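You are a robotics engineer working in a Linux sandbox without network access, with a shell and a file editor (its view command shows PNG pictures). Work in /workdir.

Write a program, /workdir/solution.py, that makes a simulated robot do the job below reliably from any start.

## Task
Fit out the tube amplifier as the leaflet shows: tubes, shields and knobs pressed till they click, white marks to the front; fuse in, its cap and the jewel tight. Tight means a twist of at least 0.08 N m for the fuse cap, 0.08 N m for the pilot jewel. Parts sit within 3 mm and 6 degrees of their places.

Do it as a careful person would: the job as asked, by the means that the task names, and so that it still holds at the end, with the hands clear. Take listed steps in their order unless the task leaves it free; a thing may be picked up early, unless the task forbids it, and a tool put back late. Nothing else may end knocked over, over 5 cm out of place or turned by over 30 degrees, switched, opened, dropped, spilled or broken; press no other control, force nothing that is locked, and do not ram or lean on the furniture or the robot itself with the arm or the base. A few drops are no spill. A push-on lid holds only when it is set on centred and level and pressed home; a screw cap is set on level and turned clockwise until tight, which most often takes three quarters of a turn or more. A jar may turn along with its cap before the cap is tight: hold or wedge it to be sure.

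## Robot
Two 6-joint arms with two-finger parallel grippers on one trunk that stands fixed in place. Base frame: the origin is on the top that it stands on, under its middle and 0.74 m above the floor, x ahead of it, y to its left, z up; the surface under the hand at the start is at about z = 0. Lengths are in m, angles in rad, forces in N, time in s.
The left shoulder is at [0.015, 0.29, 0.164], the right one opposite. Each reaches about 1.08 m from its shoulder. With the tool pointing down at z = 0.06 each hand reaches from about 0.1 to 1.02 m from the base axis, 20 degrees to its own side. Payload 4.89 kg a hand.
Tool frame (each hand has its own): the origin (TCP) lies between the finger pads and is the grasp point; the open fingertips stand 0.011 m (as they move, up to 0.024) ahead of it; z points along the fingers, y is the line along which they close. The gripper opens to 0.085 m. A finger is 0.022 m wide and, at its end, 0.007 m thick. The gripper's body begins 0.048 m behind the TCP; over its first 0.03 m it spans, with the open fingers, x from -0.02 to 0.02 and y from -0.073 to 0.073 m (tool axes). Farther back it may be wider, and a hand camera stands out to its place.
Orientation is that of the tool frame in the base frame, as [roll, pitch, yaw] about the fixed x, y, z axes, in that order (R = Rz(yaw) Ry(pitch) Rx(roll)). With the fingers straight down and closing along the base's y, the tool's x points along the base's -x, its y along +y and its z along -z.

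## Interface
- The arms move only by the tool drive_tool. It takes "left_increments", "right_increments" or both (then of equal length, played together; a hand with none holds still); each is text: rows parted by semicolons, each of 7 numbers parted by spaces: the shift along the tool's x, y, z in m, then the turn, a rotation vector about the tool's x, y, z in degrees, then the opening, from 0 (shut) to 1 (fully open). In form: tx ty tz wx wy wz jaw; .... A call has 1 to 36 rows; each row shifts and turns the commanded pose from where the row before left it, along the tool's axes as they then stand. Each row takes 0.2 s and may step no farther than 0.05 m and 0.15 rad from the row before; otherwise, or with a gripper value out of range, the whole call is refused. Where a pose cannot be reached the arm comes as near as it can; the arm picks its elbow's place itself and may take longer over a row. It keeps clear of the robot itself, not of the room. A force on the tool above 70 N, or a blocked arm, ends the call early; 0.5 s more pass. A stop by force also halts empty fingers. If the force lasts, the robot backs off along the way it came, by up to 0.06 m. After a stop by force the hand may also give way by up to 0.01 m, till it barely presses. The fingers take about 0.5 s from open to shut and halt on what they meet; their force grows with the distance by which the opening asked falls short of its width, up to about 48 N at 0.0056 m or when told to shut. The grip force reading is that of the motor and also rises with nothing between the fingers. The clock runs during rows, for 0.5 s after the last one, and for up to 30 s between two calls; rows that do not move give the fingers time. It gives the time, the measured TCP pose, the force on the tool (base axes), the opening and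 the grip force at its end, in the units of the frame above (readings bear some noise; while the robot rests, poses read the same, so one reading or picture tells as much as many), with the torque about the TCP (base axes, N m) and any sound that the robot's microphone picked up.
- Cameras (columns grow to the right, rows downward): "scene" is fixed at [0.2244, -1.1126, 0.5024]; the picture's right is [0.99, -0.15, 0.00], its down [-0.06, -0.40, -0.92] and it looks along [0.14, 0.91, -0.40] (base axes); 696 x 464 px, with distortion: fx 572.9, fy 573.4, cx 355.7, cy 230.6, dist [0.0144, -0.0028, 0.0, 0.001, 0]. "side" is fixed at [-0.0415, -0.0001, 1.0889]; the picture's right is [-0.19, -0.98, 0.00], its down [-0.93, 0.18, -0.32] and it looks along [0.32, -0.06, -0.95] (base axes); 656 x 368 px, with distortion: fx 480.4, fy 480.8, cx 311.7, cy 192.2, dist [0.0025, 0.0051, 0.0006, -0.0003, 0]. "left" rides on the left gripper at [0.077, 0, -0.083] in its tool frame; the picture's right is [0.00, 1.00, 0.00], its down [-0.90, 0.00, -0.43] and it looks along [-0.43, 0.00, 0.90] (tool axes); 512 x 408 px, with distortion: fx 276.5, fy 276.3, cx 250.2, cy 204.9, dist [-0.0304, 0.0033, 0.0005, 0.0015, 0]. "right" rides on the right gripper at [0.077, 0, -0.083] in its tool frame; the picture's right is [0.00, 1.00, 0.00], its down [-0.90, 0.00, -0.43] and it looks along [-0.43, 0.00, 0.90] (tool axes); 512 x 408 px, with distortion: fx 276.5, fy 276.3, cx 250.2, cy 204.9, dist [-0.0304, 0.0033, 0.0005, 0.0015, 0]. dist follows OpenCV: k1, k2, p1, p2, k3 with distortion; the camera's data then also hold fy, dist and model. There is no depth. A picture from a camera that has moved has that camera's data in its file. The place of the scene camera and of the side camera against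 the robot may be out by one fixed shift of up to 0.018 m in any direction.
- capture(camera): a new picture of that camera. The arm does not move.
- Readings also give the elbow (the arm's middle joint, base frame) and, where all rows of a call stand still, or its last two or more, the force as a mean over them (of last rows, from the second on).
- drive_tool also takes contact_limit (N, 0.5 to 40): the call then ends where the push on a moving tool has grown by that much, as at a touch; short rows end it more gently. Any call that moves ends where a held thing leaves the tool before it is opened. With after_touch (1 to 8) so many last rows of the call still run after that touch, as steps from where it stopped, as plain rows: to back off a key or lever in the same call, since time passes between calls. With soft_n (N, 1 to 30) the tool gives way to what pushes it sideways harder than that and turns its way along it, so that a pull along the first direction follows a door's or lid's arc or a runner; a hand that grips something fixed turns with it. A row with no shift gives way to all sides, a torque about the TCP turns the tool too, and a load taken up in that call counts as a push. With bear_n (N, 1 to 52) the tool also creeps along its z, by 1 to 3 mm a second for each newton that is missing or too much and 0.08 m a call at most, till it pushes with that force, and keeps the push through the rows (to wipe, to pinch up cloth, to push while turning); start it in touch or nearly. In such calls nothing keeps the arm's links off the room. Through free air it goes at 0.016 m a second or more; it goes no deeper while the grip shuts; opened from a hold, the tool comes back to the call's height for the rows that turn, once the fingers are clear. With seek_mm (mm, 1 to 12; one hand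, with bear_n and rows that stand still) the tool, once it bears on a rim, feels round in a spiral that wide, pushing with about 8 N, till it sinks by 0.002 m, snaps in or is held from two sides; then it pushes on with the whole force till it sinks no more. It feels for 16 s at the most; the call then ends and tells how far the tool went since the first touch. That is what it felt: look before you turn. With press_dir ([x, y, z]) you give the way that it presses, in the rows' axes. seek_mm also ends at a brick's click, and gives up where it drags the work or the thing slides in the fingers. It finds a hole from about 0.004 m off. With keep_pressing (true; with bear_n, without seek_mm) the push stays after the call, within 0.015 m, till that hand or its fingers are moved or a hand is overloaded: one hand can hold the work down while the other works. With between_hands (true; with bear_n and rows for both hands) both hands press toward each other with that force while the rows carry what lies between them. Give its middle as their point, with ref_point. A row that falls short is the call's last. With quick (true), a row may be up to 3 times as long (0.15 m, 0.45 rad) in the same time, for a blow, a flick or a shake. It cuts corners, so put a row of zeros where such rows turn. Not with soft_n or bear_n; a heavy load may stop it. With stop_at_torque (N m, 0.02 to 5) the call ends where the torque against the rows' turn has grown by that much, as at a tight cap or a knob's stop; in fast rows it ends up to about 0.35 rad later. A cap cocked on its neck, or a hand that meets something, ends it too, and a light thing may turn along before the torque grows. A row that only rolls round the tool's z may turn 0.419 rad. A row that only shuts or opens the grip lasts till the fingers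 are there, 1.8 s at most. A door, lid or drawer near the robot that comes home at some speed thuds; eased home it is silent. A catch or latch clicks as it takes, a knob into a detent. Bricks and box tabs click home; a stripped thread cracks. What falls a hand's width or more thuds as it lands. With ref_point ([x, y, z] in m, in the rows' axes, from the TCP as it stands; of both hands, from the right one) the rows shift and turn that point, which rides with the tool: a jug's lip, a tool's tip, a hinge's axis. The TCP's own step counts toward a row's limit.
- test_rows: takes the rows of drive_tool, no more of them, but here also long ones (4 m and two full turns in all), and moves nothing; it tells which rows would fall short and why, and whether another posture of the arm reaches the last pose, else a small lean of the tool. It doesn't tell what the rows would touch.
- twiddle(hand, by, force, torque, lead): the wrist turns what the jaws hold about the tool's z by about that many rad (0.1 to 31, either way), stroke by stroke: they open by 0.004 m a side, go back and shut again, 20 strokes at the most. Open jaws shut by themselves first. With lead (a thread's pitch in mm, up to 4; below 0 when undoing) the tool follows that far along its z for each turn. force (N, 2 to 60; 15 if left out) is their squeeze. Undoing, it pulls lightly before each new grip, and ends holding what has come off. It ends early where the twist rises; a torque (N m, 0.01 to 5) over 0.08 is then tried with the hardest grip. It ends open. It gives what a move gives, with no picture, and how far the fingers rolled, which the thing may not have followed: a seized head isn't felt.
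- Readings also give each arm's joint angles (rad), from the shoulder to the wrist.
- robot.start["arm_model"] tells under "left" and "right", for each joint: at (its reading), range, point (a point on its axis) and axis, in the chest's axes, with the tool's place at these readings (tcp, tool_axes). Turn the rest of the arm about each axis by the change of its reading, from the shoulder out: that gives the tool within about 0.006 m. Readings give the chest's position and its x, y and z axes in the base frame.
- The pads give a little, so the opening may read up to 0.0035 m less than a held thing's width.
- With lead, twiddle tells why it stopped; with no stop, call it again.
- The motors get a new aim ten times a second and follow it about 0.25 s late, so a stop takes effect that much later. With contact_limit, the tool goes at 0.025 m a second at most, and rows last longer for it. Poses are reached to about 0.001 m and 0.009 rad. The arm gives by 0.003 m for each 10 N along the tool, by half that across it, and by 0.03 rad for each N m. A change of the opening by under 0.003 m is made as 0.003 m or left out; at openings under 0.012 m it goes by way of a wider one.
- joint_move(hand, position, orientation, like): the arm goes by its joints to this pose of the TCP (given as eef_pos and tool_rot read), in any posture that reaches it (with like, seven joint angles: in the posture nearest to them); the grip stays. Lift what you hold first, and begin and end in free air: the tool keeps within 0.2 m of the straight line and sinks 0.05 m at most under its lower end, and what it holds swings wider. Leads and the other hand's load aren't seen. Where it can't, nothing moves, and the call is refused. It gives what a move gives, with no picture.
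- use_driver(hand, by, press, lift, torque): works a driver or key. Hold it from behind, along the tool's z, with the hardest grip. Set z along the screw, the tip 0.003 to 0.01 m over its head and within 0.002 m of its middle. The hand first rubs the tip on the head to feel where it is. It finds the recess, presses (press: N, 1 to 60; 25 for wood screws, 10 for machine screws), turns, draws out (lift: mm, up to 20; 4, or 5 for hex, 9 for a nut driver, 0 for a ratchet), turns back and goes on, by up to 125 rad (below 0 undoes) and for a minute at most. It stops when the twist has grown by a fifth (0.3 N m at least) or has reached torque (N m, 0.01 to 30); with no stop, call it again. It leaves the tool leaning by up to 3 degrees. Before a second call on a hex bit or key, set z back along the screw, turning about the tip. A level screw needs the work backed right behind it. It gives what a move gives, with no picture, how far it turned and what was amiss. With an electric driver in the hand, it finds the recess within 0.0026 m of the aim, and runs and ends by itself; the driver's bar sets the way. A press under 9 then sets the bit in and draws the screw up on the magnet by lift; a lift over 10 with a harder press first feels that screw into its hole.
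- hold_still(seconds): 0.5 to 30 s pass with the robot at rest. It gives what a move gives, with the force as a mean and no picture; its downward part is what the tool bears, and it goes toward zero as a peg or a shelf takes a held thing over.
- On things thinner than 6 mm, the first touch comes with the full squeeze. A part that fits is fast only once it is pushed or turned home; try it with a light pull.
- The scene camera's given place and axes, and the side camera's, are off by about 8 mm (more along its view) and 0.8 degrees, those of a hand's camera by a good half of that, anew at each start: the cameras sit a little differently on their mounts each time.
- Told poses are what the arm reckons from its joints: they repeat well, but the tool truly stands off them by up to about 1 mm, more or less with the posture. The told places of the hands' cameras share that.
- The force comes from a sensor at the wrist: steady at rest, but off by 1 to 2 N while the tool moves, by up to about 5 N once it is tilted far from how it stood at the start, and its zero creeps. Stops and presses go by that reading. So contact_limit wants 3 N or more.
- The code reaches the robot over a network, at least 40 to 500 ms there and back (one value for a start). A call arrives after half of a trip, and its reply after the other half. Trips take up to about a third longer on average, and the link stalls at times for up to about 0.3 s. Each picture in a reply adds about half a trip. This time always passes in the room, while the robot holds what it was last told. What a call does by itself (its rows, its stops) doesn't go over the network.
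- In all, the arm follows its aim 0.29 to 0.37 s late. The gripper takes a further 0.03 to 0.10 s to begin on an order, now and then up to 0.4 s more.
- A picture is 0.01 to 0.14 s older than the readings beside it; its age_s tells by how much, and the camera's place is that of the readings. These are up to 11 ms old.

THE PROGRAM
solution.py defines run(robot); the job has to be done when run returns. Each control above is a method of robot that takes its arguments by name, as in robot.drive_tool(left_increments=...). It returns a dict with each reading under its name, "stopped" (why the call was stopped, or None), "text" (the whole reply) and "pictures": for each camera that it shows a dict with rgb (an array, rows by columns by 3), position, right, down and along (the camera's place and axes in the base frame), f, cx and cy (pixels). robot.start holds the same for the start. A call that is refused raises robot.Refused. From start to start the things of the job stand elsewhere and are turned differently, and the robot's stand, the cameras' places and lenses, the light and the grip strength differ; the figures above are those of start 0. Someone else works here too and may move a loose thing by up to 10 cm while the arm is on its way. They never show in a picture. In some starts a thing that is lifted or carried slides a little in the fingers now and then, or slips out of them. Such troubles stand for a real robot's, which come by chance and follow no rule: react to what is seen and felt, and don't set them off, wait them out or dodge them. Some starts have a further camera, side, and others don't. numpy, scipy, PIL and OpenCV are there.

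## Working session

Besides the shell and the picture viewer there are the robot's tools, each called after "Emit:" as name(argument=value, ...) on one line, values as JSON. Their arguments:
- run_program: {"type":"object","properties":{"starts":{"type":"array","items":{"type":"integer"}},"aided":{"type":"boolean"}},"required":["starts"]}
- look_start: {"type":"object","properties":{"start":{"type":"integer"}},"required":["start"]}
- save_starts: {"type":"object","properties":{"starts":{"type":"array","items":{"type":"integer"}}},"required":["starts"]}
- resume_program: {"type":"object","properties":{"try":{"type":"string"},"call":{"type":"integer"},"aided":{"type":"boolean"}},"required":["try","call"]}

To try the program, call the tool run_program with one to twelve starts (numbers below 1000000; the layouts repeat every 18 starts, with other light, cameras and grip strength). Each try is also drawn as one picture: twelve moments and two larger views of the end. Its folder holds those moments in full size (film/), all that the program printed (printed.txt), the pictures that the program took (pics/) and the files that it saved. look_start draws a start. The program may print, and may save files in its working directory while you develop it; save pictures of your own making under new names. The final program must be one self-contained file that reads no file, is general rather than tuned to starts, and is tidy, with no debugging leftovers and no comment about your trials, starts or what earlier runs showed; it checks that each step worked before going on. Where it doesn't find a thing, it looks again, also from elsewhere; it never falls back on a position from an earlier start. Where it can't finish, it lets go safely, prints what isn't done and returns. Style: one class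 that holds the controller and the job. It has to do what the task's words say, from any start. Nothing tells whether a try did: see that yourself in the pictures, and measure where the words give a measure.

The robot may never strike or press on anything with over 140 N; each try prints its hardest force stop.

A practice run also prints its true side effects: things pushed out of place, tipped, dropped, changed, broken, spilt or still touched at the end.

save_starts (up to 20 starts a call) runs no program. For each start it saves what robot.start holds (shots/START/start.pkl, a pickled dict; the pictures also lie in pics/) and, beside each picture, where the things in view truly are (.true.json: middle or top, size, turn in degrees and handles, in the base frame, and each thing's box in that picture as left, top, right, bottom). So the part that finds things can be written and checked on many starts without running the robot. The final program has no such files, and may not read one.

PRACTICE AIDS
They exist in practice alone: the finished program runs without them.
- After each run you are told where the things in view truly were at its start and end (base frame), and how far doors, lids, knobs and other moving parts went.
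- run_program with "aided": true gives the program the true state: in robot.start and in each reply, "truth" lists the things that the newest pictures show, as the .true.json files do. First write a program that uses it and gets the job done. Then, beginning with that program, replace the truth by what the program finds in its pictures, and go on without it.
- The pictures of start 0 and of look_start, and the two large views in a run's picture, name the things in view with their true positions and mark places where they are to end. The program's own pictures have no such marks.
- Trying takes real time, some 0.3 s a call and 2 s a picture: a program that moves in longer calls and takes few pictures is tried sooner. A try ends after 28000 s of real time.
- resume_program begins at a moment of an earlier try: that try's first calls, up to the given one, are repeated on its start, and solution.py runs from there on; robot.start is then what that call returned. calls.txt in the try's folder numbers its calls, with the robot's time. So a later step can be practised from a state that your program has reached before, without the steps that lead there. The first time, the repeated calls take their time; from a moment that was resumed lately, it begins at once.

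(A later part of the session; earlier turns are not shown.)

```bash
cd /workdir; ls; wc -l src/*; cat src/a_head.py src/b_motion.py src/c_space.py
```

```text
__pycache__
dev
pics
runs
shots
solution.py
src
start0
tabl.py
  233 src/a_head.py
  184 src/b_motion.py
   74 src/c_space.py
  213 src/d_amp.py
  241 src/e_parts.py
  139 src/f_survey.py
  129 src/g_plan.py
  245 src/h_handle.py
   96 src/i_job.py
    4 src/z_run.py
 1558 total
"""Fit out a tube amplifier: tubes, shields, fuse, fuse cap, pilot jewel and knobs.

Lengths are in metres, angles in degrees and forces in newtons. A hand's pose is a point, a yaw
and a tilt: at yaw 0 and tilt 0 the fingers point down and the camera is on the robot's side,
and a positive tilt lifts the camera over the fingers. The amplifier's own frame has its origin
under the middle of the chassis, x toward its back and y toward the tube racks.
"""
from functools import lru_cache
from itertools import islice, product, takewhile
from types import SimpleNamespace as Record

import cv2
import numpy as np
from scipy.optimize import least_squares
from scipy.spatial.transform import Rotation

UP = np.array([0.0, 0.0, 1.0])

# The robot.
SIDES = {"left": 1, "right": -1}
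SPAN = 0.085
PAD, GAP = 0.011, 0.0045
GIVE = 0.00043
LENS = np.array([0.077, 0.0, -0.083])
SIGHT = np.array([-0.43, 0.0, 0.903])
PLUMB_TILT = 25.4
UPPER_ARM, FOREARM, ARM_OFFSET, WRIST_LINK, WRIST_BACK = 0.425, 0.392, 0.134, 0.1, 0.242
SWING_RADIUS = 0.34
CRUISE, STANDOFF = 0.125, 0.07

# The amplifier and the board that it stands on.
MAT, DECK = 0.012, 0.066
BLOCKS = [  # x from, x to, y from, y to, top
    (-0.158, 0.162, -0.348, 0.348, MAT),
    (-0.080, 0.111, 0.212, 0.333, 0.028),
    (-0.130, -0.098, 0.217, 0.250, 0.026),
    (-0.095, 0.095, -0.170, 0.170, DECK),
    (0.026, 0.086, 0.104, 0.160, 0.122),
    (0.026, 0.086, -0.160, -0.104, 0.122),
    (0.040, 0.072, 0.098, 0.166, 0.128),
    (0.040, 0.072, -0.166, -0.098, 0.128),
]
PANEL = (-0.0901, -0.0338, 0.1255)  # the dark panel: x from, x to, half its length
DECK_RIM = (0.0946, 0.1693)  # half the width and length of the light deck
OCTALS = [(0.056, y) for y in (0.056, 0.0, -0.056)]
NOVALS = [(-0.002, y) for y in (0.056, 0.0, -0.056)]
SHAFTS = [(-0.060, y) for y in (0.093, 0.031, -0.031, -0.093)]
HOLDER, PILOT = (-0.008, 0.132), (-0.008, -0.132)
POSTS = (  # place, radius, top
    [(place, 0.018, 0.080) for place in OCTALS]
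    + [(place, 0.016, 0.085) for place in NOVALS]
    + [(place, 0.004, 0.080) for place in SHAFTS]
    + [(HOLDER, 0.009, 0.091), (PILOT, 0.009, 0.083)]
)

# The height map of the bench: its corner, its cell and its size in cells.
CORNER, CELL, CELLS = np.array([-0.1, -0.9]), 0.002, (500, 900)
UNSEEN, OWN_ROOM = 0.27, 0.15

# Where each hand looks for its parts: a point on the board, the distance, the yaw and the tilt.
LOOKOUTS = {
    "left": [((0.0, 0.27), 0.42, 0, 25), ((0.02, 0.27), 0.28, -70, -5), ((0.02, 0.27), 0.28, 40, -5),
             ((0.0, 0.27), 0.28, 0, 25), ((-0.05, 0.30), 0.32, -130, 15), ((0.1, 0.3), 0.4, 0, 50)],
    "right": [((0.05, -0.29), 0.42, 0, 25), ((0.12, -0.22), 0.48, 0, 55), ((0.0, -0.29), 0.3, 120, 15),
              ((0.07, -0.31), 0.3, 60, 10), ((0.0, -0.38), 0.34, 90, 30), ((0.12, -0.38), 0.34, 0, 20),
              ((-0.12, -0.25), 0.36, 150, 20), ((0.2, -0.15), 0.36, 30, 25)],
}

# The parts: radius, length and the width that the fingers meet; the fingertips' height over the
# foot in a straight and in a slanted grip; their places and the foot's height there; their holes
# in the racks. In mm, as heights and radii: their looks as shaded bands from foot to top, the two
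# ends of a white mark, and a hole that tells the ends apart.
DARK, LIGHT, RED, GREY, DIM, BENCH, MIRROR, GLINT = range(8)
OCTAL_RACK = [(x, 0.305, 0.0145) for x in (-0.05, 0.015, 0.08)]
NOVAL_RACK = [(x, 0.235, MAT) for x in (-0.05, 0.015, 0.08)]
KINDS = {
    "rectifier": Record(
        radius=0.0165, length=0.076, width=0.029, grips=(0.042, 0.042),
        places=OCTALS[:1], home=0.067, rack=OCTAL_RACK,
        bands=[(16, 16, 33, 16, RED), (33, 14, 41, 14, MIRROR), (41, 14, 65, 14, GREY),
               (65, 14, 72, 12.2, GREY), (72, 12.2, 77.6, 6.2, GREY)],
        mark=(18, 16.5, 28, 16.5), hole=None),
    "power tube": Record(
        radius=0.0165, length=0.092, width=0.030, grips=(0.058, 0.058),
        places=OCTALS[1:], home=0.067, rack=OCTAL_RACK,
        bands=[(16, 16, 33, 16, DARK), (33, 15, 41, 15, MIRROR), (41, 15, 80, 15, GREY),
               (80, 15, 87.5, 13, GREY), (87.5, 13, 93.5, 6.6, GREY)],
        mark=(18, 16.5, 28, 16.5), hole=None),
    "preamp tube": Record(
        radius=0.0105, length=0.056, width=0.021, grips=(0.026, 0.026),
        places=NOVALS, home=0.068, rack=NOVAL_RACK,
        bands=[(14, 10, 49, 10, GREY), (49, 10, 54, 8.7, GREY), (54, 8.7, 58, 4.4, GREY)],
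        mark=None, hole=None),
    "shield": Record(
        radius=0.015, length=0.055, width=0.030, grips=(0.032, 0.020),
        places=NOVALS[::-1], home=0.074, rack=[],
        bands=[(0, 15, 54, 15, MIRROR), (54, 15, 56, 4.8, LIGHT), (56, 4.8, 56.1, 0, DIM)],
        mark=None, hole=(55, 4.8)),
    "fuse": Record(
        radius=0.003, length=0.032, width=0.0065, grips=(0.021, 0.021),
        places=[HOLDER], home=0.074, rack=[(-0.115, 0.235, MAT)],
        bands=[(12, 3.2, 31.9, 3.2, MIRROR), (31.9, 3.2, 32, 0, GREY)],
        mark=None, hole=None),
    "fuse cap": Record(
        radius=0.0105, length=0.025, width=0.021, grips=(0.008, 0.003),
        places=[HOLDER], home=0.087, rack=[],
        bands=[(0, 10.5, 25, 10.5, DARK)],
        mark=None, hole=(0, 6.5)),
    "jewel": Record(
        radius=0.0105, length=0.022, width=0.021, grips=(0.004, 0.0025),
        places=[PILOT], home=0.071, rack=[],
        bands=[(-0.1, 0, 0, 6.8, DIM), (0, 6.8, 0.1, 10.5, LIGHT), (0.1, 10.5, 13, 10.5, MIRROR),
               (13, 9, 17.5, 7.8, RED), (17.5, 7.8, 20.5, 5, RED), (20.5, 5, 22, 0, GLINT)],
        mark=None, hole=None),
    "knob": Record(
        radius=0.014, length=0.019, width=0.021, grips=(0.005, 0.005),
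        places=SHAFTS, home=0.0695, rack=[],
        bands=[(0, 14, 3, 14, DARK), (3, 10.5, 19, 9.8, GREY)],
        mark=(19, 1.5, 19, 9), hole=None),
}
SCREWED = ("fuse cap", "jewel")
LIKENESS = 0.5
TIGHT = 0.15  # N m
LYING_SHADES = {MIRROR: GREY, LIGHT: MIRROR, DIM: MIRROR, GLINT: RED}


def spin(angle):
    """The turn about the vertical."""
    return Rotation.from_euler("z", angle, degrees=True).as_matrix()


def frame(yaw, tilt):
    """The tool's axes, as columns."""
    turn = Rotation.from_euler("ZY", [yaw, tilt], degrees=True).as_matrix()
    return turn * [-1, 1, -1]


def wrap(angle):
    return (angle + 180) % 360 - 180


def bearing(vector):
    return np.degrees(np.arctan2(vector[1], vector[0]))


def level(angle):
    """The level unit vector with this bearing."""
    return spin(angle)[:, 0]


def pose(point, yaw=0.0, tilt=0.0):
    return Record(point=np.array(point, float), yaw=float(yaw), tilt=float(tilt))


def shifted(start, shift, turn=0.0):
    return pose(start.point + shift, start.yaw + turn, start.tilt)


def fingertip(opening):
    """How far the fingertips stand ahead of the TCP."""
    return np.sqrt(0.0575**2 - (opening / 2 - 0.0055) ** 2) - 0.033


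def hand_boxes(opening):
    """The hand as boxes in the tool's frame, each a low and a high corner."""
    half, tip = opening / 2, fingertip(opening)
    widest = np.interp(opening, [0, 0.034, SPAN], [0.063, 0.069, 0.073])
    finger = [
        ((-0.011, half, tip - 0.007), (0.011, half + 0.007, tip)),
        ((-0.011, half, tip - 0.040), (0.011, half + 0.0135, tip - 0.007)),
        ((-0.015, half, -0.060), (0.015, min(half + 0.029, widest), tip - 0.040)),
    ]
    boxes = finger + [((a[0], -b[1], a[2]), (b[0], -a[1], b[2])) for a, b in finger]
    return boxes + [
        ((-0.019, -widest, -0.104), (0.019, widest, -0.048)),
        ((-0.0375, -0.0375, -0.150), (0.0375, 0.0375, -0.100)),
        ((0.030, -0.013, -0.116), (0.099, 0.013, -0.083)),
        ((-0.057, -0.020, -0.124), (-0.035, 0.020, -0.087)),
    ]


@lru_cache(maxsize=64)
def hand_cloud(opening):
    """Points on the hand's surface, in the tool's frame."""
    cloud = []
    for low, high in hand_boxes(opening):
        ticks = [np.linspace(a, b, int(np.ceil((b - a) / 0.005)) + 1) for a, b in zip(low, high)]
        points = np.stack(np.meshgrid(*ticks), -1).reshape(-1, 3)
        cloud.append(points[((points == low) | (points == high)).any(1)])
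    return np.concatenate(cloud)


def sample(image, pixels, outside=0.0):
    """The image's values at these pixels (column, row), of any leading shape."""
    flat = np.asarray(pixels, np.float32).reshape(-1, 2)
    padded = np.zeros((-(-len(flat) // 512) * 512, 2), np.float32)
    padded[: len(flat)] = flat
    values = cv2.remap(image, padded.reshape(-1, 512, 2), None, cv2.INTER_LINEAR,
                       borderValue=(outside,) * 4)
    values = values.reshape((-1,) + image.shape[2:])[: len(flat)]
    return values.reshape(np.shape(pixels)[:-1] + image.shape[2:])


def ramp(value, low, high):
    """0 at low, 1 at high and in a straight line between them."""
    return np.clip((value - low) / (high - low), 0, 1)


def disc(radius):
    """A round kernel of this radius in cells."""
    size = 2 * int(round(radius)) + 1
    return cv2.getStructuringElement(cv2.MORPH_ELLIPSE, (size, size))


class Fitter:
    """The controller of the two arms, and the job."""

    def __init__(self, robot):
        self.robot = robot
        self.readings = dict(robot.start)
        self.sounds = ""
        chest = np.array(robot.start["chest position"])
        self.bases = {hand: chest + robot.start["arm_model"][hand]["point"][0] for hand in SIDES}
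        self.aims = {hand: self.measured(hand) for hand in SIDES}
        self.jaws = {hand: min(self.opening(hand), SPAN) for hand in SIDES}
        self.held = {hand: None for hand in SIDES}
        self.mounts = {hand: np.zeros(6) for hand in SIDES}
        self.palettes = {hand: {} for hand in SIDES}
        self.amp = None
        self.clutter = np.full(CELLS, UNSEEN, np.float32)
        self.clutter[: int((OWN_ROOM - CORNER[0]) / CELL)] = 0.0
        self.parts = []

    # ---- Readings and moves

    def note(self, reply):
        """Keep a reply's readings and sounds."""
        self.readings.update(reply)
        self.sounds += "".join(line for line in reply["text"].splitlines() if "heard" in line)
        return reply

    def measured(self, hand):
        axes = Rotation.from_euler("xyz", self.readings[hand + "_tool_rot"]).as_matrix()
        return np.array(self.readings[hand + "_eef_pos"], float), axes

    def opening(self, hand):
        return self.readings[hand + "_opening"]

    def force(self, hand):
        return np.array(self.readings[hand + "_contact_force"], float)

    def where(self, hand):
        """The pose that the hand was last told."""
        point, axes = self.aims[hand]
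        yaw = bearing(axes[:, 1]) - 90
        return pose(point, yaw, np.degrees(np.arctan2(-axes[:, 2] @ level(yaw), -axes[2, 2])))

    def rows(self, hand, poses, step=0.04, turn=8.0):
        """The rows through these poses, each with the aim that it leaves."""
        point, axes = self.aims[hand]
        rows = []
        for goal in poses:
            shift = goal.point - point
            twist = Rotation.from_matrix(axes.T @ frame(goal.yaw, goal.tilt)).as_rotvec()
            need = max(np.linalg.norm(shift) / step, np.degrees(np.linalg.norm(twist)) / turn)
            count = max(1, int(np.ceil(need - 1e-6)))
            for _ in range(count):
                row = [*axes.T @ shift / count, *np.degrees(twist) / count]
                point = point + shift / count
                axes = axes @ Rotation.from_rotvec(twist / count).as_matrix()
                rows.append((row, (point, axes)))
        return rows

    def script(self, hand, rows):
        jaw = min(self.jaws[hand] / SPAN, 1.0)
        text = "; ".join(" ".join(f"{value:.6f}" for value in (*row, jaw)) for row, _ in rows)
        return {hand + "_increments": text}

    def play(self, hand, rows, **options):
        """Run rows; return why they were stopped, if they were."""
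        for first in range(0, len(rows), 36):
            batch = rows[first : first + 36]
            reply = self.note(self.robot.drive_tool(**self.script(hand, batch), **options))
            self.aims[hand] = batch[-1][1]
            point, axes = self.measured(hand)
            lag = Rotation.from_matrix(axes.T @ self.aims[hand][1]).magnitude()
            astray = np.linalg.norm(point - self.aims[hand][0]) > 0.003 or lag > 0.03
            if reply["stopped"] or astray:
                self.aims[hand] = point, axes
            if "bear_n" in options and not reply["stopped"]:
                self.aims[hand] = point - GIVE * self.force(hand)[2] * UP, axes
            if reply["stopped"]:
                return reply["stopped"]
        return None

    def pause(self, hand, count=2, jaw=None, **options):
        """Stand still, perhaps while the fingers move or the tool bears on something."""
        if jaw is not None:
            self.jaws[hand] = jaw
        return self.play(hand, [([0.0] * 6, self.aims[hand])] * count, **options)

    def move(self, hand, poses, step=0.04):
        """Go through free air, and make sure that the hand gets there."""
        for _ in range(3):
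            rows = self.rows(hand, poses, step)
            stopped = self.play(hand, rows + [([0.0] * 6, rows[-1][1])])
            if stopped:
                raise RuntimeError(f"a move was stopped: {stopped}")
            miss = np.linalg.norm(self.measured(hand)[0] - poses[-1].point)
            if miss < 0.003:
                return
            poses = poses[-1:]
        raise RuntimeError("a pose is out of reach")

    def rise(self, hand, height, step=0.04):
        self.move(hand, [shifted(self.where(hand), height * UP)], step)

    def posture(self, hand, goal):
        """The arm's pan, wrist roll and wrist joints at a pose, or None if it is beyond it."""
        axes = frame(goal.yaw, goal.tilt)
        wrist = goal.point - WRIST_BACK * axes[:, 2]
        out = wrist - self.bases[hand]
        radius = np.hypot(*out[:2])
        if radius < ARM_OFFSET + 0.05:
            return None
        pan = bearing(out) + SIDES[hand] * np.degrees(np.arcsin(ARM_OFFSET / radius))
        link = np.cross(level(pan + 90), axes[:, 2])
        link /= np.linalg.norm(link)
        inner = out + WRIST_LINK * link
        stretch = np.hypot(inner @ level(pan), inner[2])
        roll = np.degrees(np.arctan2(-np.cross(link, axes[:, 0]) @ axes[:, 2], link @ axes[:, 0]))
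        if not 0.14 < stretch < UPPER_ARM + FOREARM - 0.015 or abs(roll) > 168:
            return None
        return Record(pan=pan, roll=roll, joints=np.array([wrist, wrist + WRIST_LINK * link]))

    def route(self, hand, goal, jaw):
        """Poses up, out from the arm's base, round it, in and down to the goal; or None."""
        base = self.bases[hand]
        ends = []
        for end in (self.where(hand), goal):
            posture = self.posture(hand, end)
            if posture is None and end is goal:
                return None
            out = end.point - base
            heading = bearing(out)
            near = heading if posture is None else posture.pan + posture.roll
            yaw = near + wrap(end.yaw - near)
            ends.append(np.array([np.hypot(*out[:2]), heading, end.point[2], yaw, end.tilt]))
        stages = ends
        if np.abs(ends[1] - ends[0])[[1, 3, 4]].max() > 30:
            wide = [np.maximum(end, [SWING_RADIUS, -999, -999, -999, -999]) for end in ends]
            stages = [ends[0], *wide, ends[1]]
        states = [stages[0]]
        for start, end in zip(stages, stages[1:]):
            count = int(np.ceil(np.linalg.norm((end - start) / [0.036, 4.5, 0.036, 8, 8])))
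            states += list(np.linspace(start, end, count + 1)[1:])
        poses = [pose((base + r * level(a)) * [1, 1, 0] + z * UP, yaw, tilt)
                 for r, a, z, yaw, tilt in states]
        cloud, ground = self.outline(hand, jaw)[::3], self.obstacles(0.012)
        height = 0.0
        for step in poses:
            points = cloud @ frame(step.yaw, step.tilt).T + step.point * [1, 1, 0]
            below = np.maximum(self.height_at(ground, points) + 0.02, CRUISE)
            height = max(height, (below - points[:, 2]).max())
        for step in poses:
            step.point[2] = max(step.point[2], height)
        if any(self.posture(hand, step) is None for step in poses[len(poses) // 2 :]):
            return None
        return poses + [goal]

    def in_reach(self, hand, poses, then=()):
        """Whether the robot finds a route in reach, and these poses after it."""
        if poses is None:
            return False
        picks = sorted(set(np.linspace(0, len(poses) - 2, 20).round().astype(int))) + [-1]
        rows = self.rows(hand, [poses[index] for index in picks] + list(then), step=1.0, turn=90.0)
        try:
            return "every row is in reach" in self.robot.test_rows(**self.script(hand, rows))["text"]
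        except self.robot.Refused:
            return False

    def travel(self, hand, goal, jaw=None):
        """Go to a pose over everything on the bench; return False if there is no way to it."""
        jaw = self.jaws[hand] if jaw is None else jaw
        poses = self.route(hand, goal, jaw)
        if not self.in_reach(hand, poses):
            return False
        if jaw != self.jaws[hand]:
            self.move(hand, poses[:1])
            self.jaws[hand] = jaw
        self.move(hand, poses)
        return True

    def go(self, hand, goal, jaw=None):
        if not self.travel(hand, goal, jaw):
            raise RuntimeError("there is no way to a pose")

    def feel(self, hand, goal):
        """Go on gently toward a pose; return whether something was touched on the way."""
        rows = self.rows(hand, [goal], step=0.003)
        return self.play(hand, rows + [([0.0] * 6, rows[-1][1])], contact_limit=4) is not None

    def park(self, hand):
        """Take a hand out of the other's way."""
        spot = np.array([0.45, 0.62 * SIDES[hand], 0.40])
        if np.linalg.norm(self.where(hand).point - spot) < 0.02:
            return
        if not self.travel(hand, pose(spot)):
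            here = self.where(hand)
            self.move(hand, [pose([*here.point[:2], spot[2]], here.yaw, here.tilt), pose(spot)])

    def use(self, hand):
        """Make room for this hand."""
        for other in SIDES:
            if other != hand:
                self.park(other)

    # ---- Free space

    def on_amp(self, points, amp=None):
        """Points of the amplifier's frame in the base frame."""
        x, y, yaw = self.amp if amp is None else amp
        return np.asarray(points) @ spin(yaw).T + [x, y, 0.0]

    @staticmethod
    def height_at(ground, points):
        cells = np.clip(np.rint((points[..., :2] - CORNER) / CELL), 0, np.array(CELLS) - 1)
        return ground[cells[..., 0].astype(int), cells[..., 1].astype(int)]

    @staticmethod
    def raise_patch(ground, corners, top):
        """Raise the map to this height within the hull of these points."""
        cells = np.rint((corners[:, 1::-1] - CORNER[::-1]) / CELL * 16).astype(np.int32)
        patch = np.zeros(CELLS, np.uint8)
        cv2.fillConvexPoly(patch, cv2.convexHull(cells), 1, shift=4)
        ground[(patch > 0) & (ground < top)] = top

    @staticmethod
    def shell(foot, axis, radius, length):
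        """Points round the two ends of a cylinder."""
        across = np.linalg.svd(np.reshape(axis, (1, 3)))[2][1:]
        angles = np.linspace(0, 2 * np.pi, 24, endpoint=False)
        ring = radius * np.c_[np.cos(angles), np.sin(angles)] @ across
        return np.concatenate([foot + ring, foot + length * np.asarray(axis) + ring])

    def body(self, part):
        return self.shell(part.foot, part.axis, part.kind.radius, part.kind.length)

    def fixtures(self):
        """The height map of the bare amplifier and its board."""
        ground = np.zeros(CELLS, np.float32)
        if self.amp is not None:
            for x0, x1, y0, y1, top in BLOCKS:
                self.raise_patch(ground, self.on_amp(list(product((x0, x1), (y0, y1), [0]))), top)
            for place, radius, top in POSTS:
                self.raise_patch(ground, self.shell(self.on_amp([*place, 0]), UP, radius, 0), top)
        return ground

    def ground(self, without=None):
        """The height map of the amplifier, its board and the parts."""
        ground = self.fixtures()
        aloft = [hold.part for hold in self.held.values() if hold is not None]
        for part in self.parts:
            if all(part is not other for other in aloft + [without]):
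                body = self.body(part)
                self.raise_patch(ground, body, body[:, 2].max())
        return ground

    def obstacles(self, margin, without=None):
        """The height map of everything on the bench, widened by a margin."""
        return cv2.dilate(np.maximum(self.ground(without), self.clutter), disc(margin / CELL))

    def outline(self, hand, jaw):
        """Points on the hand and on what it holds, in the tool's frame."""
        hold = self.held[hand]
        if hold is None:
            return hand_cloud(jaw)
        kind = hold.part.kind
        body = self.shell(hold.foot, hold.axis, kind.radius, kind.length)
        return np.concatenate([hand_cloud(kind.width), body])

    def headroom(self, hand, goal, cloud, ground):
        """How far the hand at this pose, and so on its way down to it, stays over the map."""
        posture = self.posture(hand, goal)
        if posture is None:
            return -1.0
        rim = self.shell(np.zeros(3), UP, 0.045, 0)[:24:3] - 0.045 * UP
        wrist = (posture.joints[:, None] + rim).reshape(-1, 3)
        points = np.concatenate([cloud @ frame(goal.yaw, goal.tilt).T + goal.point, wrist])
        return (points[:, 2] - self.height_at(ground, points)).min()
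```

```bash
cd /workdir; cat src/d_amp.py src/e_parts.py
```

```text
    # ---- Cameras and the amplifier

    def look(self, hand):
        """Take a picture with a hand's camera."""
        picture = self.note(self.robot.capture(camera=hand))["pictures"][hand]
        return self.view_of(hand, picture)

    def view_of(self, hand, picture):
        axes = np.array([picture["right"], picture["down"], picture["along"]], float).T
        view = Record(
            hand=hand,
            rgb=cv2.GaussianBlur(np.asarray(picture["rgb"], np.float32), (0, 0), 0.6),
            place=np.array(picture["position"], float),
            axes=Rotation.from_matrix(axes).as_matrix(),
            focus=np.array([picture["f"], picture.get("fy", picture["f"])]),
            middle=np.array([picture["cx"], picture["cy"]]),
            dist=picture.get("dist", [0.0] * 5),
        )
        view.grey = view.rgb.mean(2)
        view.open = self.unhidden(view, None)
        view.clear = self.unhidden(view, self.held[hand])
        view.shades = None
        return view

    def eye(self, view, mount=None):
        """The camera's place and axes, with the error of its mount taken out."""
        mount = self.mounts[view.hand] if mount is None else mount
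        turn = Rotation.from_rotvec(mount[3:]).as_matrix()
        return view.place + view.axes @ mount[:3], view.axes @ turn

    def project(self, view, points, mount=None):
        place, axes = self.eye(view, mount)
        local = (np.asarray(points) - place) @ axes
        depth = np.maximum(local[..., 2], 0.005)
        x, y = local[..., 0] / depth, local[..., 1] / depth
        k1, k2, p1, p2 = view.dist[:4]
        square = np.minimum(x * x + y * y, 3.0)
        gain = 1 + k1 * square + k2 * square**2
        bent = [x * gain + 2 * p1 * x * y + p2 * (square + 2 * x * x),
                y * gain + 2 * p2 * x * y + p1 * (square + 2 * y * y)]
        return np.stack(bent, -1) * view.focus + view.middle

    def unhidden(self, view, hold):
        """The share of each pixel that the hand and what it holds leave free."""
        point, axes = self.measured(view.hand)
        shapes = [np.array(list(product(*zip(low, high))))
                  for low, high in hand_boxes(self.opening(view.hand))[:7]]
        if hold is not None:
            kind = hold.part.kind
            shapes.append(self.shell(hold.foot, hold.axis, kind.radius, kind.length))
        hidden = np.zeros(view.grey.shape, np.uint8)
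        for shape in shapes:
            shape[:, 2] = np.maximum(shape[:, 2], -0.085)
            pixels = np.clip(self.project(view, shape @ axes.T + point), -2000, 2000)
            cv2.fillConvexPoly(hidden, cv2.convexHull(pixels.astype(np.int32)), 1)
        calibrated = self.mounts[view.hand].any()
        return 1 - cv2.dilate(hidden, disc(4 if calibrated else 18)).astype(np.float32)

    def view_from(self, hand, target, distance, yaw, tilt):
        """A picture of the target from this far away, or None if the hand cannot get there."""
        goal = pose(target - frame(yaw, tilt) @ (LENS + distance * SIGHT), yaw, tilt)
        jaw = SPAN if self.held[hand] is None else 0.0
        if self.headroom(hand, goal, self.outline(hand, jaw), self.obstacles(0.01)) < 0.015:
            return None
        return self.look(hand) if self.travel(hand, goal, jaw) else None

    def unobstructed(self, eye, points, ground):
        """Which points can be seen from a place, past all that stands on the bench."""
        rays = eye - points
        probes = points + np.linspace(0.004, 0.11, 28)[:, None, None] * rays / rays[:, 2:]
        return (probes[..., 2] > self.height_at(ground, probes)).all(0)

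    def in_sight(self, view, points, ground):
        """Which points a picture shows, past the hand as well."""
        past_hand = sample(view.clear, self.project(view, points)) > 0.99
        return past_hand & self.unobstructed(self.eye(view)[0], points, ground)

    def spot_amp(self, view):
        """A rough place and turn of the amplifier in one picture, and how well it matches."""
        pitch, reach, half = 0.004, 120, 55
        ticks = np.arange(-reach, reach + 1) * pitch
        middle = self.eye(view)[0]
        grid = np.stack([*np.meshgrid(ticks + middle[0], ticks + middle[1], indexing="ij"),
                         np.full((len(ticks),) * 2, DECK)], -1)
        pixels = self.project(view, grid)
        seen = sample(view.open, pixels)
        grey = sample(view.grey, pixels)
        grey = np.where(seen > 0.99, grey, np.median(grey[seen > 0.99])).astype(np.float32)
        x, y = np.meshgrid(*[np.arange(-half, half + 1) * pitch] * 2, indexing="ij")
        pattern = np.where((abs(x) < 0.095) & (abs(y) < 0.17), 1.0, -0.5)
        pattern[(x > PANEL[0]) & (x < PANEL[1]) & (abs(y) < PANEL[2])] = -1.0
        pattern[(x > 0.02) & (x < 0.095) & (abs(y) > 0.1) & (abs(y) < 0.17)] = -1.0
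        pattern[(abs(x) > 0.12) | (abs(y) > 0.2)] = 0.0
        best = (-1.0, None)
        for yaw in range(-45, 46, 3):
            turn = cv2.getRotationMatrix2D((half, half), yaw, 1.0)
            turned = cv2.warpAffine(pattern.astype(np.float32), turn, pattern.shape)
            scores = cv2.matchTemplate(grey, turned, cv2.TM_CCOEFF_NORMED)
            row, column = np.unravel_index(scores.argmax(), scores.shape)
            if scores[row, column] > best[0]:
                best = scores[row, column], np.array([*grid[row + half, column + half, :2], yaw])
        return best

    @staticmethod
    def deck_edges():
        """Points on the deck's dark-to-light edges, and the way to the light side at each."""
        (x0, x1, y1), (x, y) = PANEL, DECK_RIM
        lines = [((x0, -y1), (x0, y1), (-1, 0)), ((x1, -y1), (x1, y1), (1, 0)),
                 ((x0, -y1), (x1, -y1), (0, -1)), ((x0, y1), (x1, y1), (0, 1)),
                 ((-x, -y), (-x, y), (1, 0)), ((x, -0.095), (x, 0.095), (-1, 0)),
                 ((-x, -y), (0.02, -y), (0, 1)), ((-x, y), (0.02, y), (0, -1))]
        points, ways = [], []
        for start, end, way in lines:
            length = np.linalg.norm(np.subtract(end, start))
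            for along in np.arange(0.009, length - 0.008, 0.004) / length:
                points.append([*np.add(start, along * np.subtract(end, start)), DECK])
                ways.append([*way, 0.0])
        return np.array(points), np.array(ways)

    def match_edges(self, view, ground, slack, window):
        """The deck's edges in a picture: points of the model, their pixels and the edges' normals."""
        points, ways = self.deck_edges()
        seen = self.in_sight(view, self.on_amp(points), ground)
        points, ways = points[seen], ways[seen]
        if len(points) < 30:
            return points[:0], np.zeros((0, 2)), np.zeros((0, 2))
        pixels = self.project(view, self.on_amp(points))
        along = self.project(view, self.on_amp(points + 0.001 * np.cross(ways, UP))) - pixels
        normals = along[:, ::-1] * [1, -1] / np.linalg.norm(along, axis=1, keepdims=True)
        light = self.project(view, self.on_amp(points + 0.001 * ways)) - pixels
        normals *= np.sign((normals * light).sum(1, keepdims=True))

        def contrast(at, gap):
            bright = sample(view.grey, at + gap * normals)
            dark = sample(view.grey, at - gap * normals)
            return (bright - dark) / (bright + dark + 10), bright - dark

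        shifts = np.array(list(product(range(-slack, slack + 1), repeat=2)))
        fits = np.clip(contrast(pixels + shifts[:, None], 1.5)[0], -0.3, 0.3).mean(1)
        pixels = pixels + shifts[fits.argmax()]
        offsets = np.arange(-window, window + 0.1, 0.25)
        steep = contrast(pixels + offsets[:, None, None] * normals, 1.0)[1]
        peak = np.clip(steep.argmax(0), 2, len(offsets) - 3)
        before, top, after = (steep[peak + k, np.arange(len(peak))] for k in (-2, 0, 2))
        fine = 0.25 * (after - before) / np.maximum(2 * top - before - after, 1e-3)
        pixels = pixels + (offsets[peak] + np.clip(fine, -0.5, 0.5))[:, None] * normals
        good = (contrast(pixels, 2.0)[0] > 0.12) & (peak == steep.argmax(0))
        return points[good], pixels[good], normals[good]

    def fit_amp(self, views, slack, with_mount=False):
        """Fit the amplifier's place, and perhaps the camera's mount, to the deck's edges."""
        hand = views[0].hand
        before = self.amp, self.mounts[hand]
        scale = np.array([0.001, 0.001, 0.3] + [0.001] * 3 + [0.004] * 3)
        for reach, window in ((slack, 5), (2, 3), (0, 2)):
            ground = cv2.dilate(self.ground(), disc(1))
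            matches = [self.match_edges(view, ground, reach, window) for view in views]
            start = np.r_[self.amp, self.mounts[hand]]

            def unpack(change):
                state = start + scale * np.r_[change, np.zeros(9 - len(change))]
                return state[:3], state[3:]

            def misses(change):
                amp, mount = unpack(change)
                gaps = [((self.project(view, self.on_amp(points, amp), mount) - pixels) * normals).sum(1)
                        for view, (points, pixels, normals) in zip(views, matches)]
                return np.concatenate(gaps + [0.1 * change])

            fit = least_squares(misses, np.zeros(9 if with_mount else 3), loss="soft_l1", f_scale=0.4)
            self.amp, self.mounts[hand] = unpack(fit.x)
        close = np.abs(fit.fun[: -len(fit.x)]) < 1.0
        sideways = np.isin(np.abs(np.concatenate([match[0] for match in matches])[:, 1]), (PANEL[2], DECK_RIM[1]))
        fewest = min((close & sideways).sum() / 8, (close & ~sideways).sum() / 30)
        if fewest < len(views) or close.mean() < 0.7:
            self.amp, self.mounts[hand] = before
            return False
        return True

    def find_amp(self, hand):
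        """Look down on the bench from one place after another until the amplifier is found."""
        for x, y in ((0.34, 0.0), (0.34, 0.2), (0.34, -0.2), (0.5, 0.0), (0.34, 0.4), (0.34, -0.4)):
            view = self.view_from(hand, np.array([x, y, 0.0]), 0.54, 0, PLUMB_TILT)
            if view is not None:
                score, self.amp = self.spot_amp(view)
                if score > 0.45 and self.fit_amp([view], 6):
                    self.chart(view)
                    return
                self.amp = None
        raise RuntimeError("the amplifier was not found")

    def track_amp(self, hand, view):
        """Follow the amplifier in a picture, or from farther away if it has been moved."""
        if not self.fit_amp([view], 4):
            view = self.view_from(hand, self.on_amp([-0.015, 0, DECK]), 0.38, self.amp[2], 20)
            if view is None or not self.fit_amp([view], 20):
                self.find_amp(hand)
        for part in self.parts:
            if part.place is not None:
                part.foot = self.on_amp([*part.place, part.kind.home])

    def calibrate(self, hand):
        """Find the error of a camera's mount from pictures of the deck taken from all round."""
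        views = []
        for yaw, tilt, distance in ((75, 10, 0.24), (0, 25, 0.30), (-75, 10, 0.24), (0, -5, 0.21),
                                    (40, 25, 0.22), (-40, 0, 0.22)):
            view = self.view_from(hand, self.on_amp([-0.015, 0, DECK]), distance, self.amp[2] + yaw, tilt)
            if view is not None:
                views.append(view)
                if len(views) >= 4 and self.fit_amp(views, 20, with_mount=True):
                    return
        raise RuntimeError(f"the {hand} camera could not be calibrated")

    # ---- The loose parts

    def palette(self, view):
        """The colours of the mat, the table and the deck as this camera sees them."""
        x, y = np.meshgrid(np.arange(-0.24, 0.24, 0.008), np.arange(-0.46, 0.46, 0.008))
        ground = cv2.dilate(self.ground(), disc(2))
        palette = self.palettes[view.hand]
        for name, height, share in (("mat", MAT, 50), ("table", 0.0, 50), ("deck", DECK, 70)):
            points = self.on_amp(np.stack([x, y, np.full_like(x, height)], -1).reshape(-1, 3))
            points = points[abs(self.height_at(ground, points) - height) < 0.001]
            points = points[self.in_sight(view, points, ground)]
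            if len(points) > 250 or (len(points) and name not in palette):
                palette[name] = np.percentile(sample(view.rgb, self.project(view, points)), share, axis=0)
        return palette

    def shades(self, view):
        """How well each pixel agrees with each shade and, last, with the bare bench: -1 to 1."""
        if view.shades is None:
            palette = self.palette(view)
            white = palette["deck"] * [0.92, 1.0, 1.18]

            def tint(rgb):
                logs = np.log(rgb / white + 0.04)
                return logs - logs.mean(-1, keepdims=True)

            tints = tint(view.rgb)
            bench = np.zeros_like(view.grey)
            for name, dimmest in (("mat", 0.2), ("table", 0.25)):
                own = tint(palette[name])
                strength = tints @ own / (own @ own)
                likeness = ramp(strength, 0.3, 0.6)
                bench = np.maximum(bench, likeness * ramp(view.grey / palette[name].mean(), dimmest, dimmest + 0.15))
            view.vivid = strength > 1.65
            red = ramp(tints[..., 0] - tints[..., 1], 0.55, 0.85)
            bench = bench * (1 - red)
            grey = (1 - bench) * (1 - red)
            glow = view.grey / white.mean()
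            view.bench = bench.astype(np.float32)
            shares = [grey * ramp(glow, 0.65, 0.45), grey * ramp(glow, 0.25, 0.45), red, grey,
                      ramp(glow, 0.55, 0.35), bench - red, 0.5 - red]
            known = view.open * self.unblocked(view)
            view.known = known
            view.shades = [((2 * share - 1) * known).astype(np.float32) for share in shares]
        return view.shades

    def unblocked(self, view):
        """1 for the pixels that the amplifier does not fill."""
        mask = np.ones(view.grey.shape, np.uint8)
        for x0, x1, y0, y1, top in BLOCKS:
            if top >= DECK:
                corners = self.on_amp(list(product((x0, x1), (y0, y1), (MAT, top))))
                pixels = np.clip(self.project(view, corners), -3000, 3000).astype(np.int32)
                cv2.fillConvexPoly(mask, cv2.convexHull(pixels), 0)
        return cv2.erode(mask, disc(1))

    def sketch(self, view, part):
        """How a part would look: the corner of a patch, and in it each shade's and a border's share."""
        rings = self.shell(np.zeros(3), part.axis, 1.0, 0)[:24]
        eye = (self.eye(view)[0] - part.foot) @ part.axis * 1000
        lying = abs(part.axis[2]) < 0.5
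        layers = []
        for low, inner, high, outer, shade in sorted(part.kind.bands, key=lambda band: -abs(band[0] + band[2] - 2 * eye)):
            points = np.concatenate([low * part.axis + inner * rings, high * part.axis + outer * rings])
            shade = LYING_SHADES.get(shade, shade) if lying else shade
            layers.append((self.project(view, part.foot + points / 1000), shade))
        pixels = np.concatenate([layer[0] for layer in layers])
        corner = np.floor(pixels.min(0)) - 5
        size = np.ceil(pixels.max(0) - corner).astype(int) + 6
        if size.max() > 300:
            return None
        labels = np.full(size[::-1] * 3, 255, np.uint8)
        for outline, shade in layers:
            fine = np.rint(((outline - corner) * 3 + 1) * 16).astype(np.int32)
            cv2.fillConvexPoly(labels, cv2.convexHull(fine), shade, shift=4)
        labels[(labels == 255) & (cv2.erode(labels, disc(12)) < 255)] = BENCH
        shares = {shade: cv2.resize(np.float32(labels == shade), tuple(size), interpolation=cv2.INTER_AREA)
                  for shade in range(GLINT) if (labels == shade).any()}
        inside = sum(share.sum() for shade, share in shares.items() if shade < BENCH)
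        return corner, {shade: share * (0.4 / share.sum() if shade == BENCH else 0.6 / inside)
                        for shade, share in shares.items()}

    def match(self, views, part, reach):
        """The part shifted, by up to this much, to where it fits the pictures best; with a score."""
        ticks = np.linspace(-reach, reach, 21)
        shifts = np.stack([*np.meshgrid(ticks, ticks), np.zeros((21, 21))], -1)
        middle = part.foot + part.axis * part.kind.length * 0.6
        total, weight = np.zeros((21, 21)), 0.0
        for view in views:
            drawn = self.sketch(view, part)
            if drawn is None:
                continue
            corner, shares = drawn
            moves = self.project(view, middle + shifts) - self.project(view, middle)
            margin = int(np.abs(moves).max()) + 2
            rows, columns = shares[BENCH].shape
            window = np.float32([[1, 0, margin - corner[0]], [0, 1, margin - corner[1]]])
            size = (columns + 2 * margin, rows + 2 * margin)
            shades = self.shades(view)
            known = cv2.warpAffine(view.known, window, size)[margin:-margin, margin:-margin]
            seen = sum((known * share).sum() for shade, share in shares.items() if shade != MIRROR)
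            if seen > 0.5:
                scores = sum(cv2.matchTemplate(cv2.warpAffine(shades[shade], window, size), share, cv2.TM_CCORR)
                             for shade, share in shares.items())
                total += sample(scores, moves + margin)
                weight += seen
        best = np.unravel_index(total.argmax(), total.shape)
        found = Record(**vars(part))
        found.foot = part.foot + shifts[best]
        found.score = total[best] / max(weight, 0.9, 0.5 * len(views))
        return found

    @staticmethod
    def resting(name, middle, axis, floor):
        """A part that rests on this floor with its middle over this point."""
        kind = KINDS[name]
        lift = kind.radius if abs(axis[2]) < 0.5 else kind.length / 2
        foot = np.array([*middle[:2], floor + lift]) - axis * kind.length / 2
        return Record(name=name, kind=kind, foot=foot, axis=axis, mark=None, score=0.0,
                      place=None, racked=False, sure=False, done=False, tried=[], first_x=middle[0])

    @staticmethod
    def middle(part):
        return part.foot + part.axis * part.kind.length / 2

    def refine(self, views, part, reach):
        """Fit a part's place, and its heading if it lies, more and more finely."""
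        part = self.match(views, part, reach)
        for turn, reach in ((8, 0.004), (4, 0.002), (2, 0.002)):
            tries = [part]
            if abs(part.axis[2]) < 0.5:
                for sign in (-1, 1):
                    tries.append(Record(**vars(part)))
                    tries[-1].axis = spin(sign * turn) @ part.axis
                    tries[-1].foot = self.middle(part) - tries[-1].axis * part.kind.length / 2
            part = max((self.match(views, guess, reach) for guess in tries), key=lambda fit: fit.score)
        return part

    def seeds(self, view):
        """Rays through the blobs of a picture that are as thick as a part."""
        self.shades(view)
        blobs = np.uint8((view.bench < 0.5) & (view.known > 0.5))
        blobs = cv2.morphologyEx(blobs, cv2.MORPH_CLOSE, disc(1))
        place, axes = self.eye(view)
        pixel = place[2] / view.focus[0]
        depth = cv2.GaussianBlur(cv2.distanceTransform(blobs, cv2.DIST_L2, 5), (0, 0), 1.0) * pixel
        peaks = (depth == cv2.dilate(depth, disc(0.012 / pixel))) & (depth > 0.005) & (depth < 0.022)
        centres = cv2.connectedComponentsWithStats(cv2.dilate(np.uint8(peaks), disc(2)))[3][1:]
        return np.c_[(centres - view.middle) / view.focus, np.ones(len(centres))] @ axes.T

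    def guesses(self, eye, ray, names, floors):
        """Each way in which a part of these kinds might rest where a ray meets the bench."""

        def meet(height):
            return eye + ray * (height - eye[2]) / ray[2]

        floor = float(self.height_at(floors, meet(0.022)))
        x, y = (meet(0.022) - self.on_amp([0, 0, 0])) @ spin(self.amp[2])[:, :2]
        if floor > MAT + 0.001 or ray[2] > -0.3 or abs(x) > 0.36 or abs(y) > 0.53:
            return []
        guesses = []
        for name in names:
            kind = KINDS[name]
            axes = [UP, -UP] if name == "jewel" else [UP]
            if name != "knob":
                axes += [level(angle) for angle in range(0, 180 if kind.hole else 360, 20)]
            for axis in axes:
                height = kind.length * (1.0 if name == "shield" else 0.6)
                height = kind.radius if abs(axis[2]) < 0.5 else height
                guesses.append(self.resting(name, meet(floor + height), axis, floor))
        return guesses

    def best_fits(self, views, first, guesses):
        """The best of these guesses, sifted in the first picture and fitted to them all."""
        fits = [self.match([first], guess, 0.008 + guess.kind.length / 6) for guess in guesses]
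        fits = [fit for fit in sorted(fits, key=lambda fit: -fit.score)[:8] if fit.score > 0.35]
        fits = sorted((self.match(views, fit, 0.008) for fit in fits), key=lambda fit: -fit.score)
        return [self.refine(views, fit, 0.004) for fit in fits[:3]]

    def detect(self, views, names):
        """What the pictures show on the bench that may be parts of these kinds."""
        floors = self.fixtures()
        tried, found = [], []
        for view in views:
            for ray in self.seeds(view):
                guesses = self.guesses(self.eye(view)[0], ray, names, floors)
                spots = [self.middle(guess) for guess in guesses[:1]]
                if spots and all(np.linalg.norm(spots[0] - spot) > 0.012 for spot in tried):
                    tried += spots
                    found += self.best_fits(views, view, guesses)
        return found

    def detect_racked(self, views, names):
        """What the pictures show in the racks that may be parts of these kinds."""
        found = []
        for name in names:
            for hole in KINDS[name].rack:
                part = self.refine(views, self.resting(name, self.on_amp(hole), UP, hole[2]), 0.003)
                part.racked, part.score = True, part.score + 0.2
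                found.append(part)
        return found

    def read_mark(self, view, part):
        """The bearing of an upright part's white mark and how well it stands out in a picture."""
        low, inner, high, outer = np.array(part.kind.mark) / 1000
        angles = np.radians(np.arange(360.0))
        out = np.c_[np.cos(angles), np.sin(angles), np.zeros(360)]
        along = np.linspace(0, 1, 8)[:, None, None]
        line = part.foot + (low + along * (high - low)) * UP + (inner + along * (outer - inner)) * out
        across = np.arange(-16, 17) * 0.0002
        pixels = self.project(view, line + across[:, None, None, None] * np.cross(UP, out))
        white = sample(view.rgb.min(2), pixels).mean(1)
        core = (white[8:-14] + white[11:-11] + white[14:-8]) / 3
        flanks = np.maximum(white[1:-21], white[21:-1])
        rays = self.eye(view)[0] - line[4]
        facing = (rays * out).sum(1) / np.linalg.norm(rays, axis=1)
        seen = (sample(view.open, pixels[16]).min(0) > 0.99) & (facing > (0.25 if inner == outer else -1))
        strength = seen * (core - flanks) / (core + flanks + 20) * (1 - 0.1 * (across[11:-11, None] / 0.001) ** 2)
        best = np.unravel_index(strength.argmax(), strength.shape)
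        offsets = wrap(np.arange(360.0) - best[1])
        weights = np.maximum(strength - 0.85 * strength[best], 0).sum(0) * (abs(offsets) < 20)
        return best[1] + offsets @ weights / max(weights.sum(), 1e-9), strength[best]

    def read_end(self, view, part):
        """How much the end that faces the camera speaks for a part's axis, and not its reverse."""
        toward = np.sign((self.eye(view)[0] - self.middle(part)) @ part.axis)
        centre = self.middle(part) + toward * part.axis * part.kind.length / 2
        ring = self.shell(np.zeros(3), part.axis, 1.0, 0)[:24]
        height, radius = np.array(part.kind.hole) / 1000
        inner, outer = (self.project(view, centre + (radius + gap) * ring) for gap in (-0.0014, 0.0014))
        shifts = np.array(list(product(np.arange(-7, 7.1, 0.5), repeat=2)))[:, None]
        inside, outside = (np.log(sample(view.rgb, pixels + shifts) + 8) for pixels in (inner, outer))
        steps = outside - inside
        mean = steps.mean(1, keepdims=True)
        steps = (steps * mean).sum(2) / np.maximum(np.linalg.norm(mean, axis=2), 1e-6)
        hole = np.percentile(steps, 15, axis=1).max()
        if height == 0:
            return toward * (0.15 - hole)
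        self.shades(view)
        mirrored = sample(view.bench, self.project(view, centre + 0.010 * ring)).mean()
        return toward * (hole + mirrored - 0.6)
```

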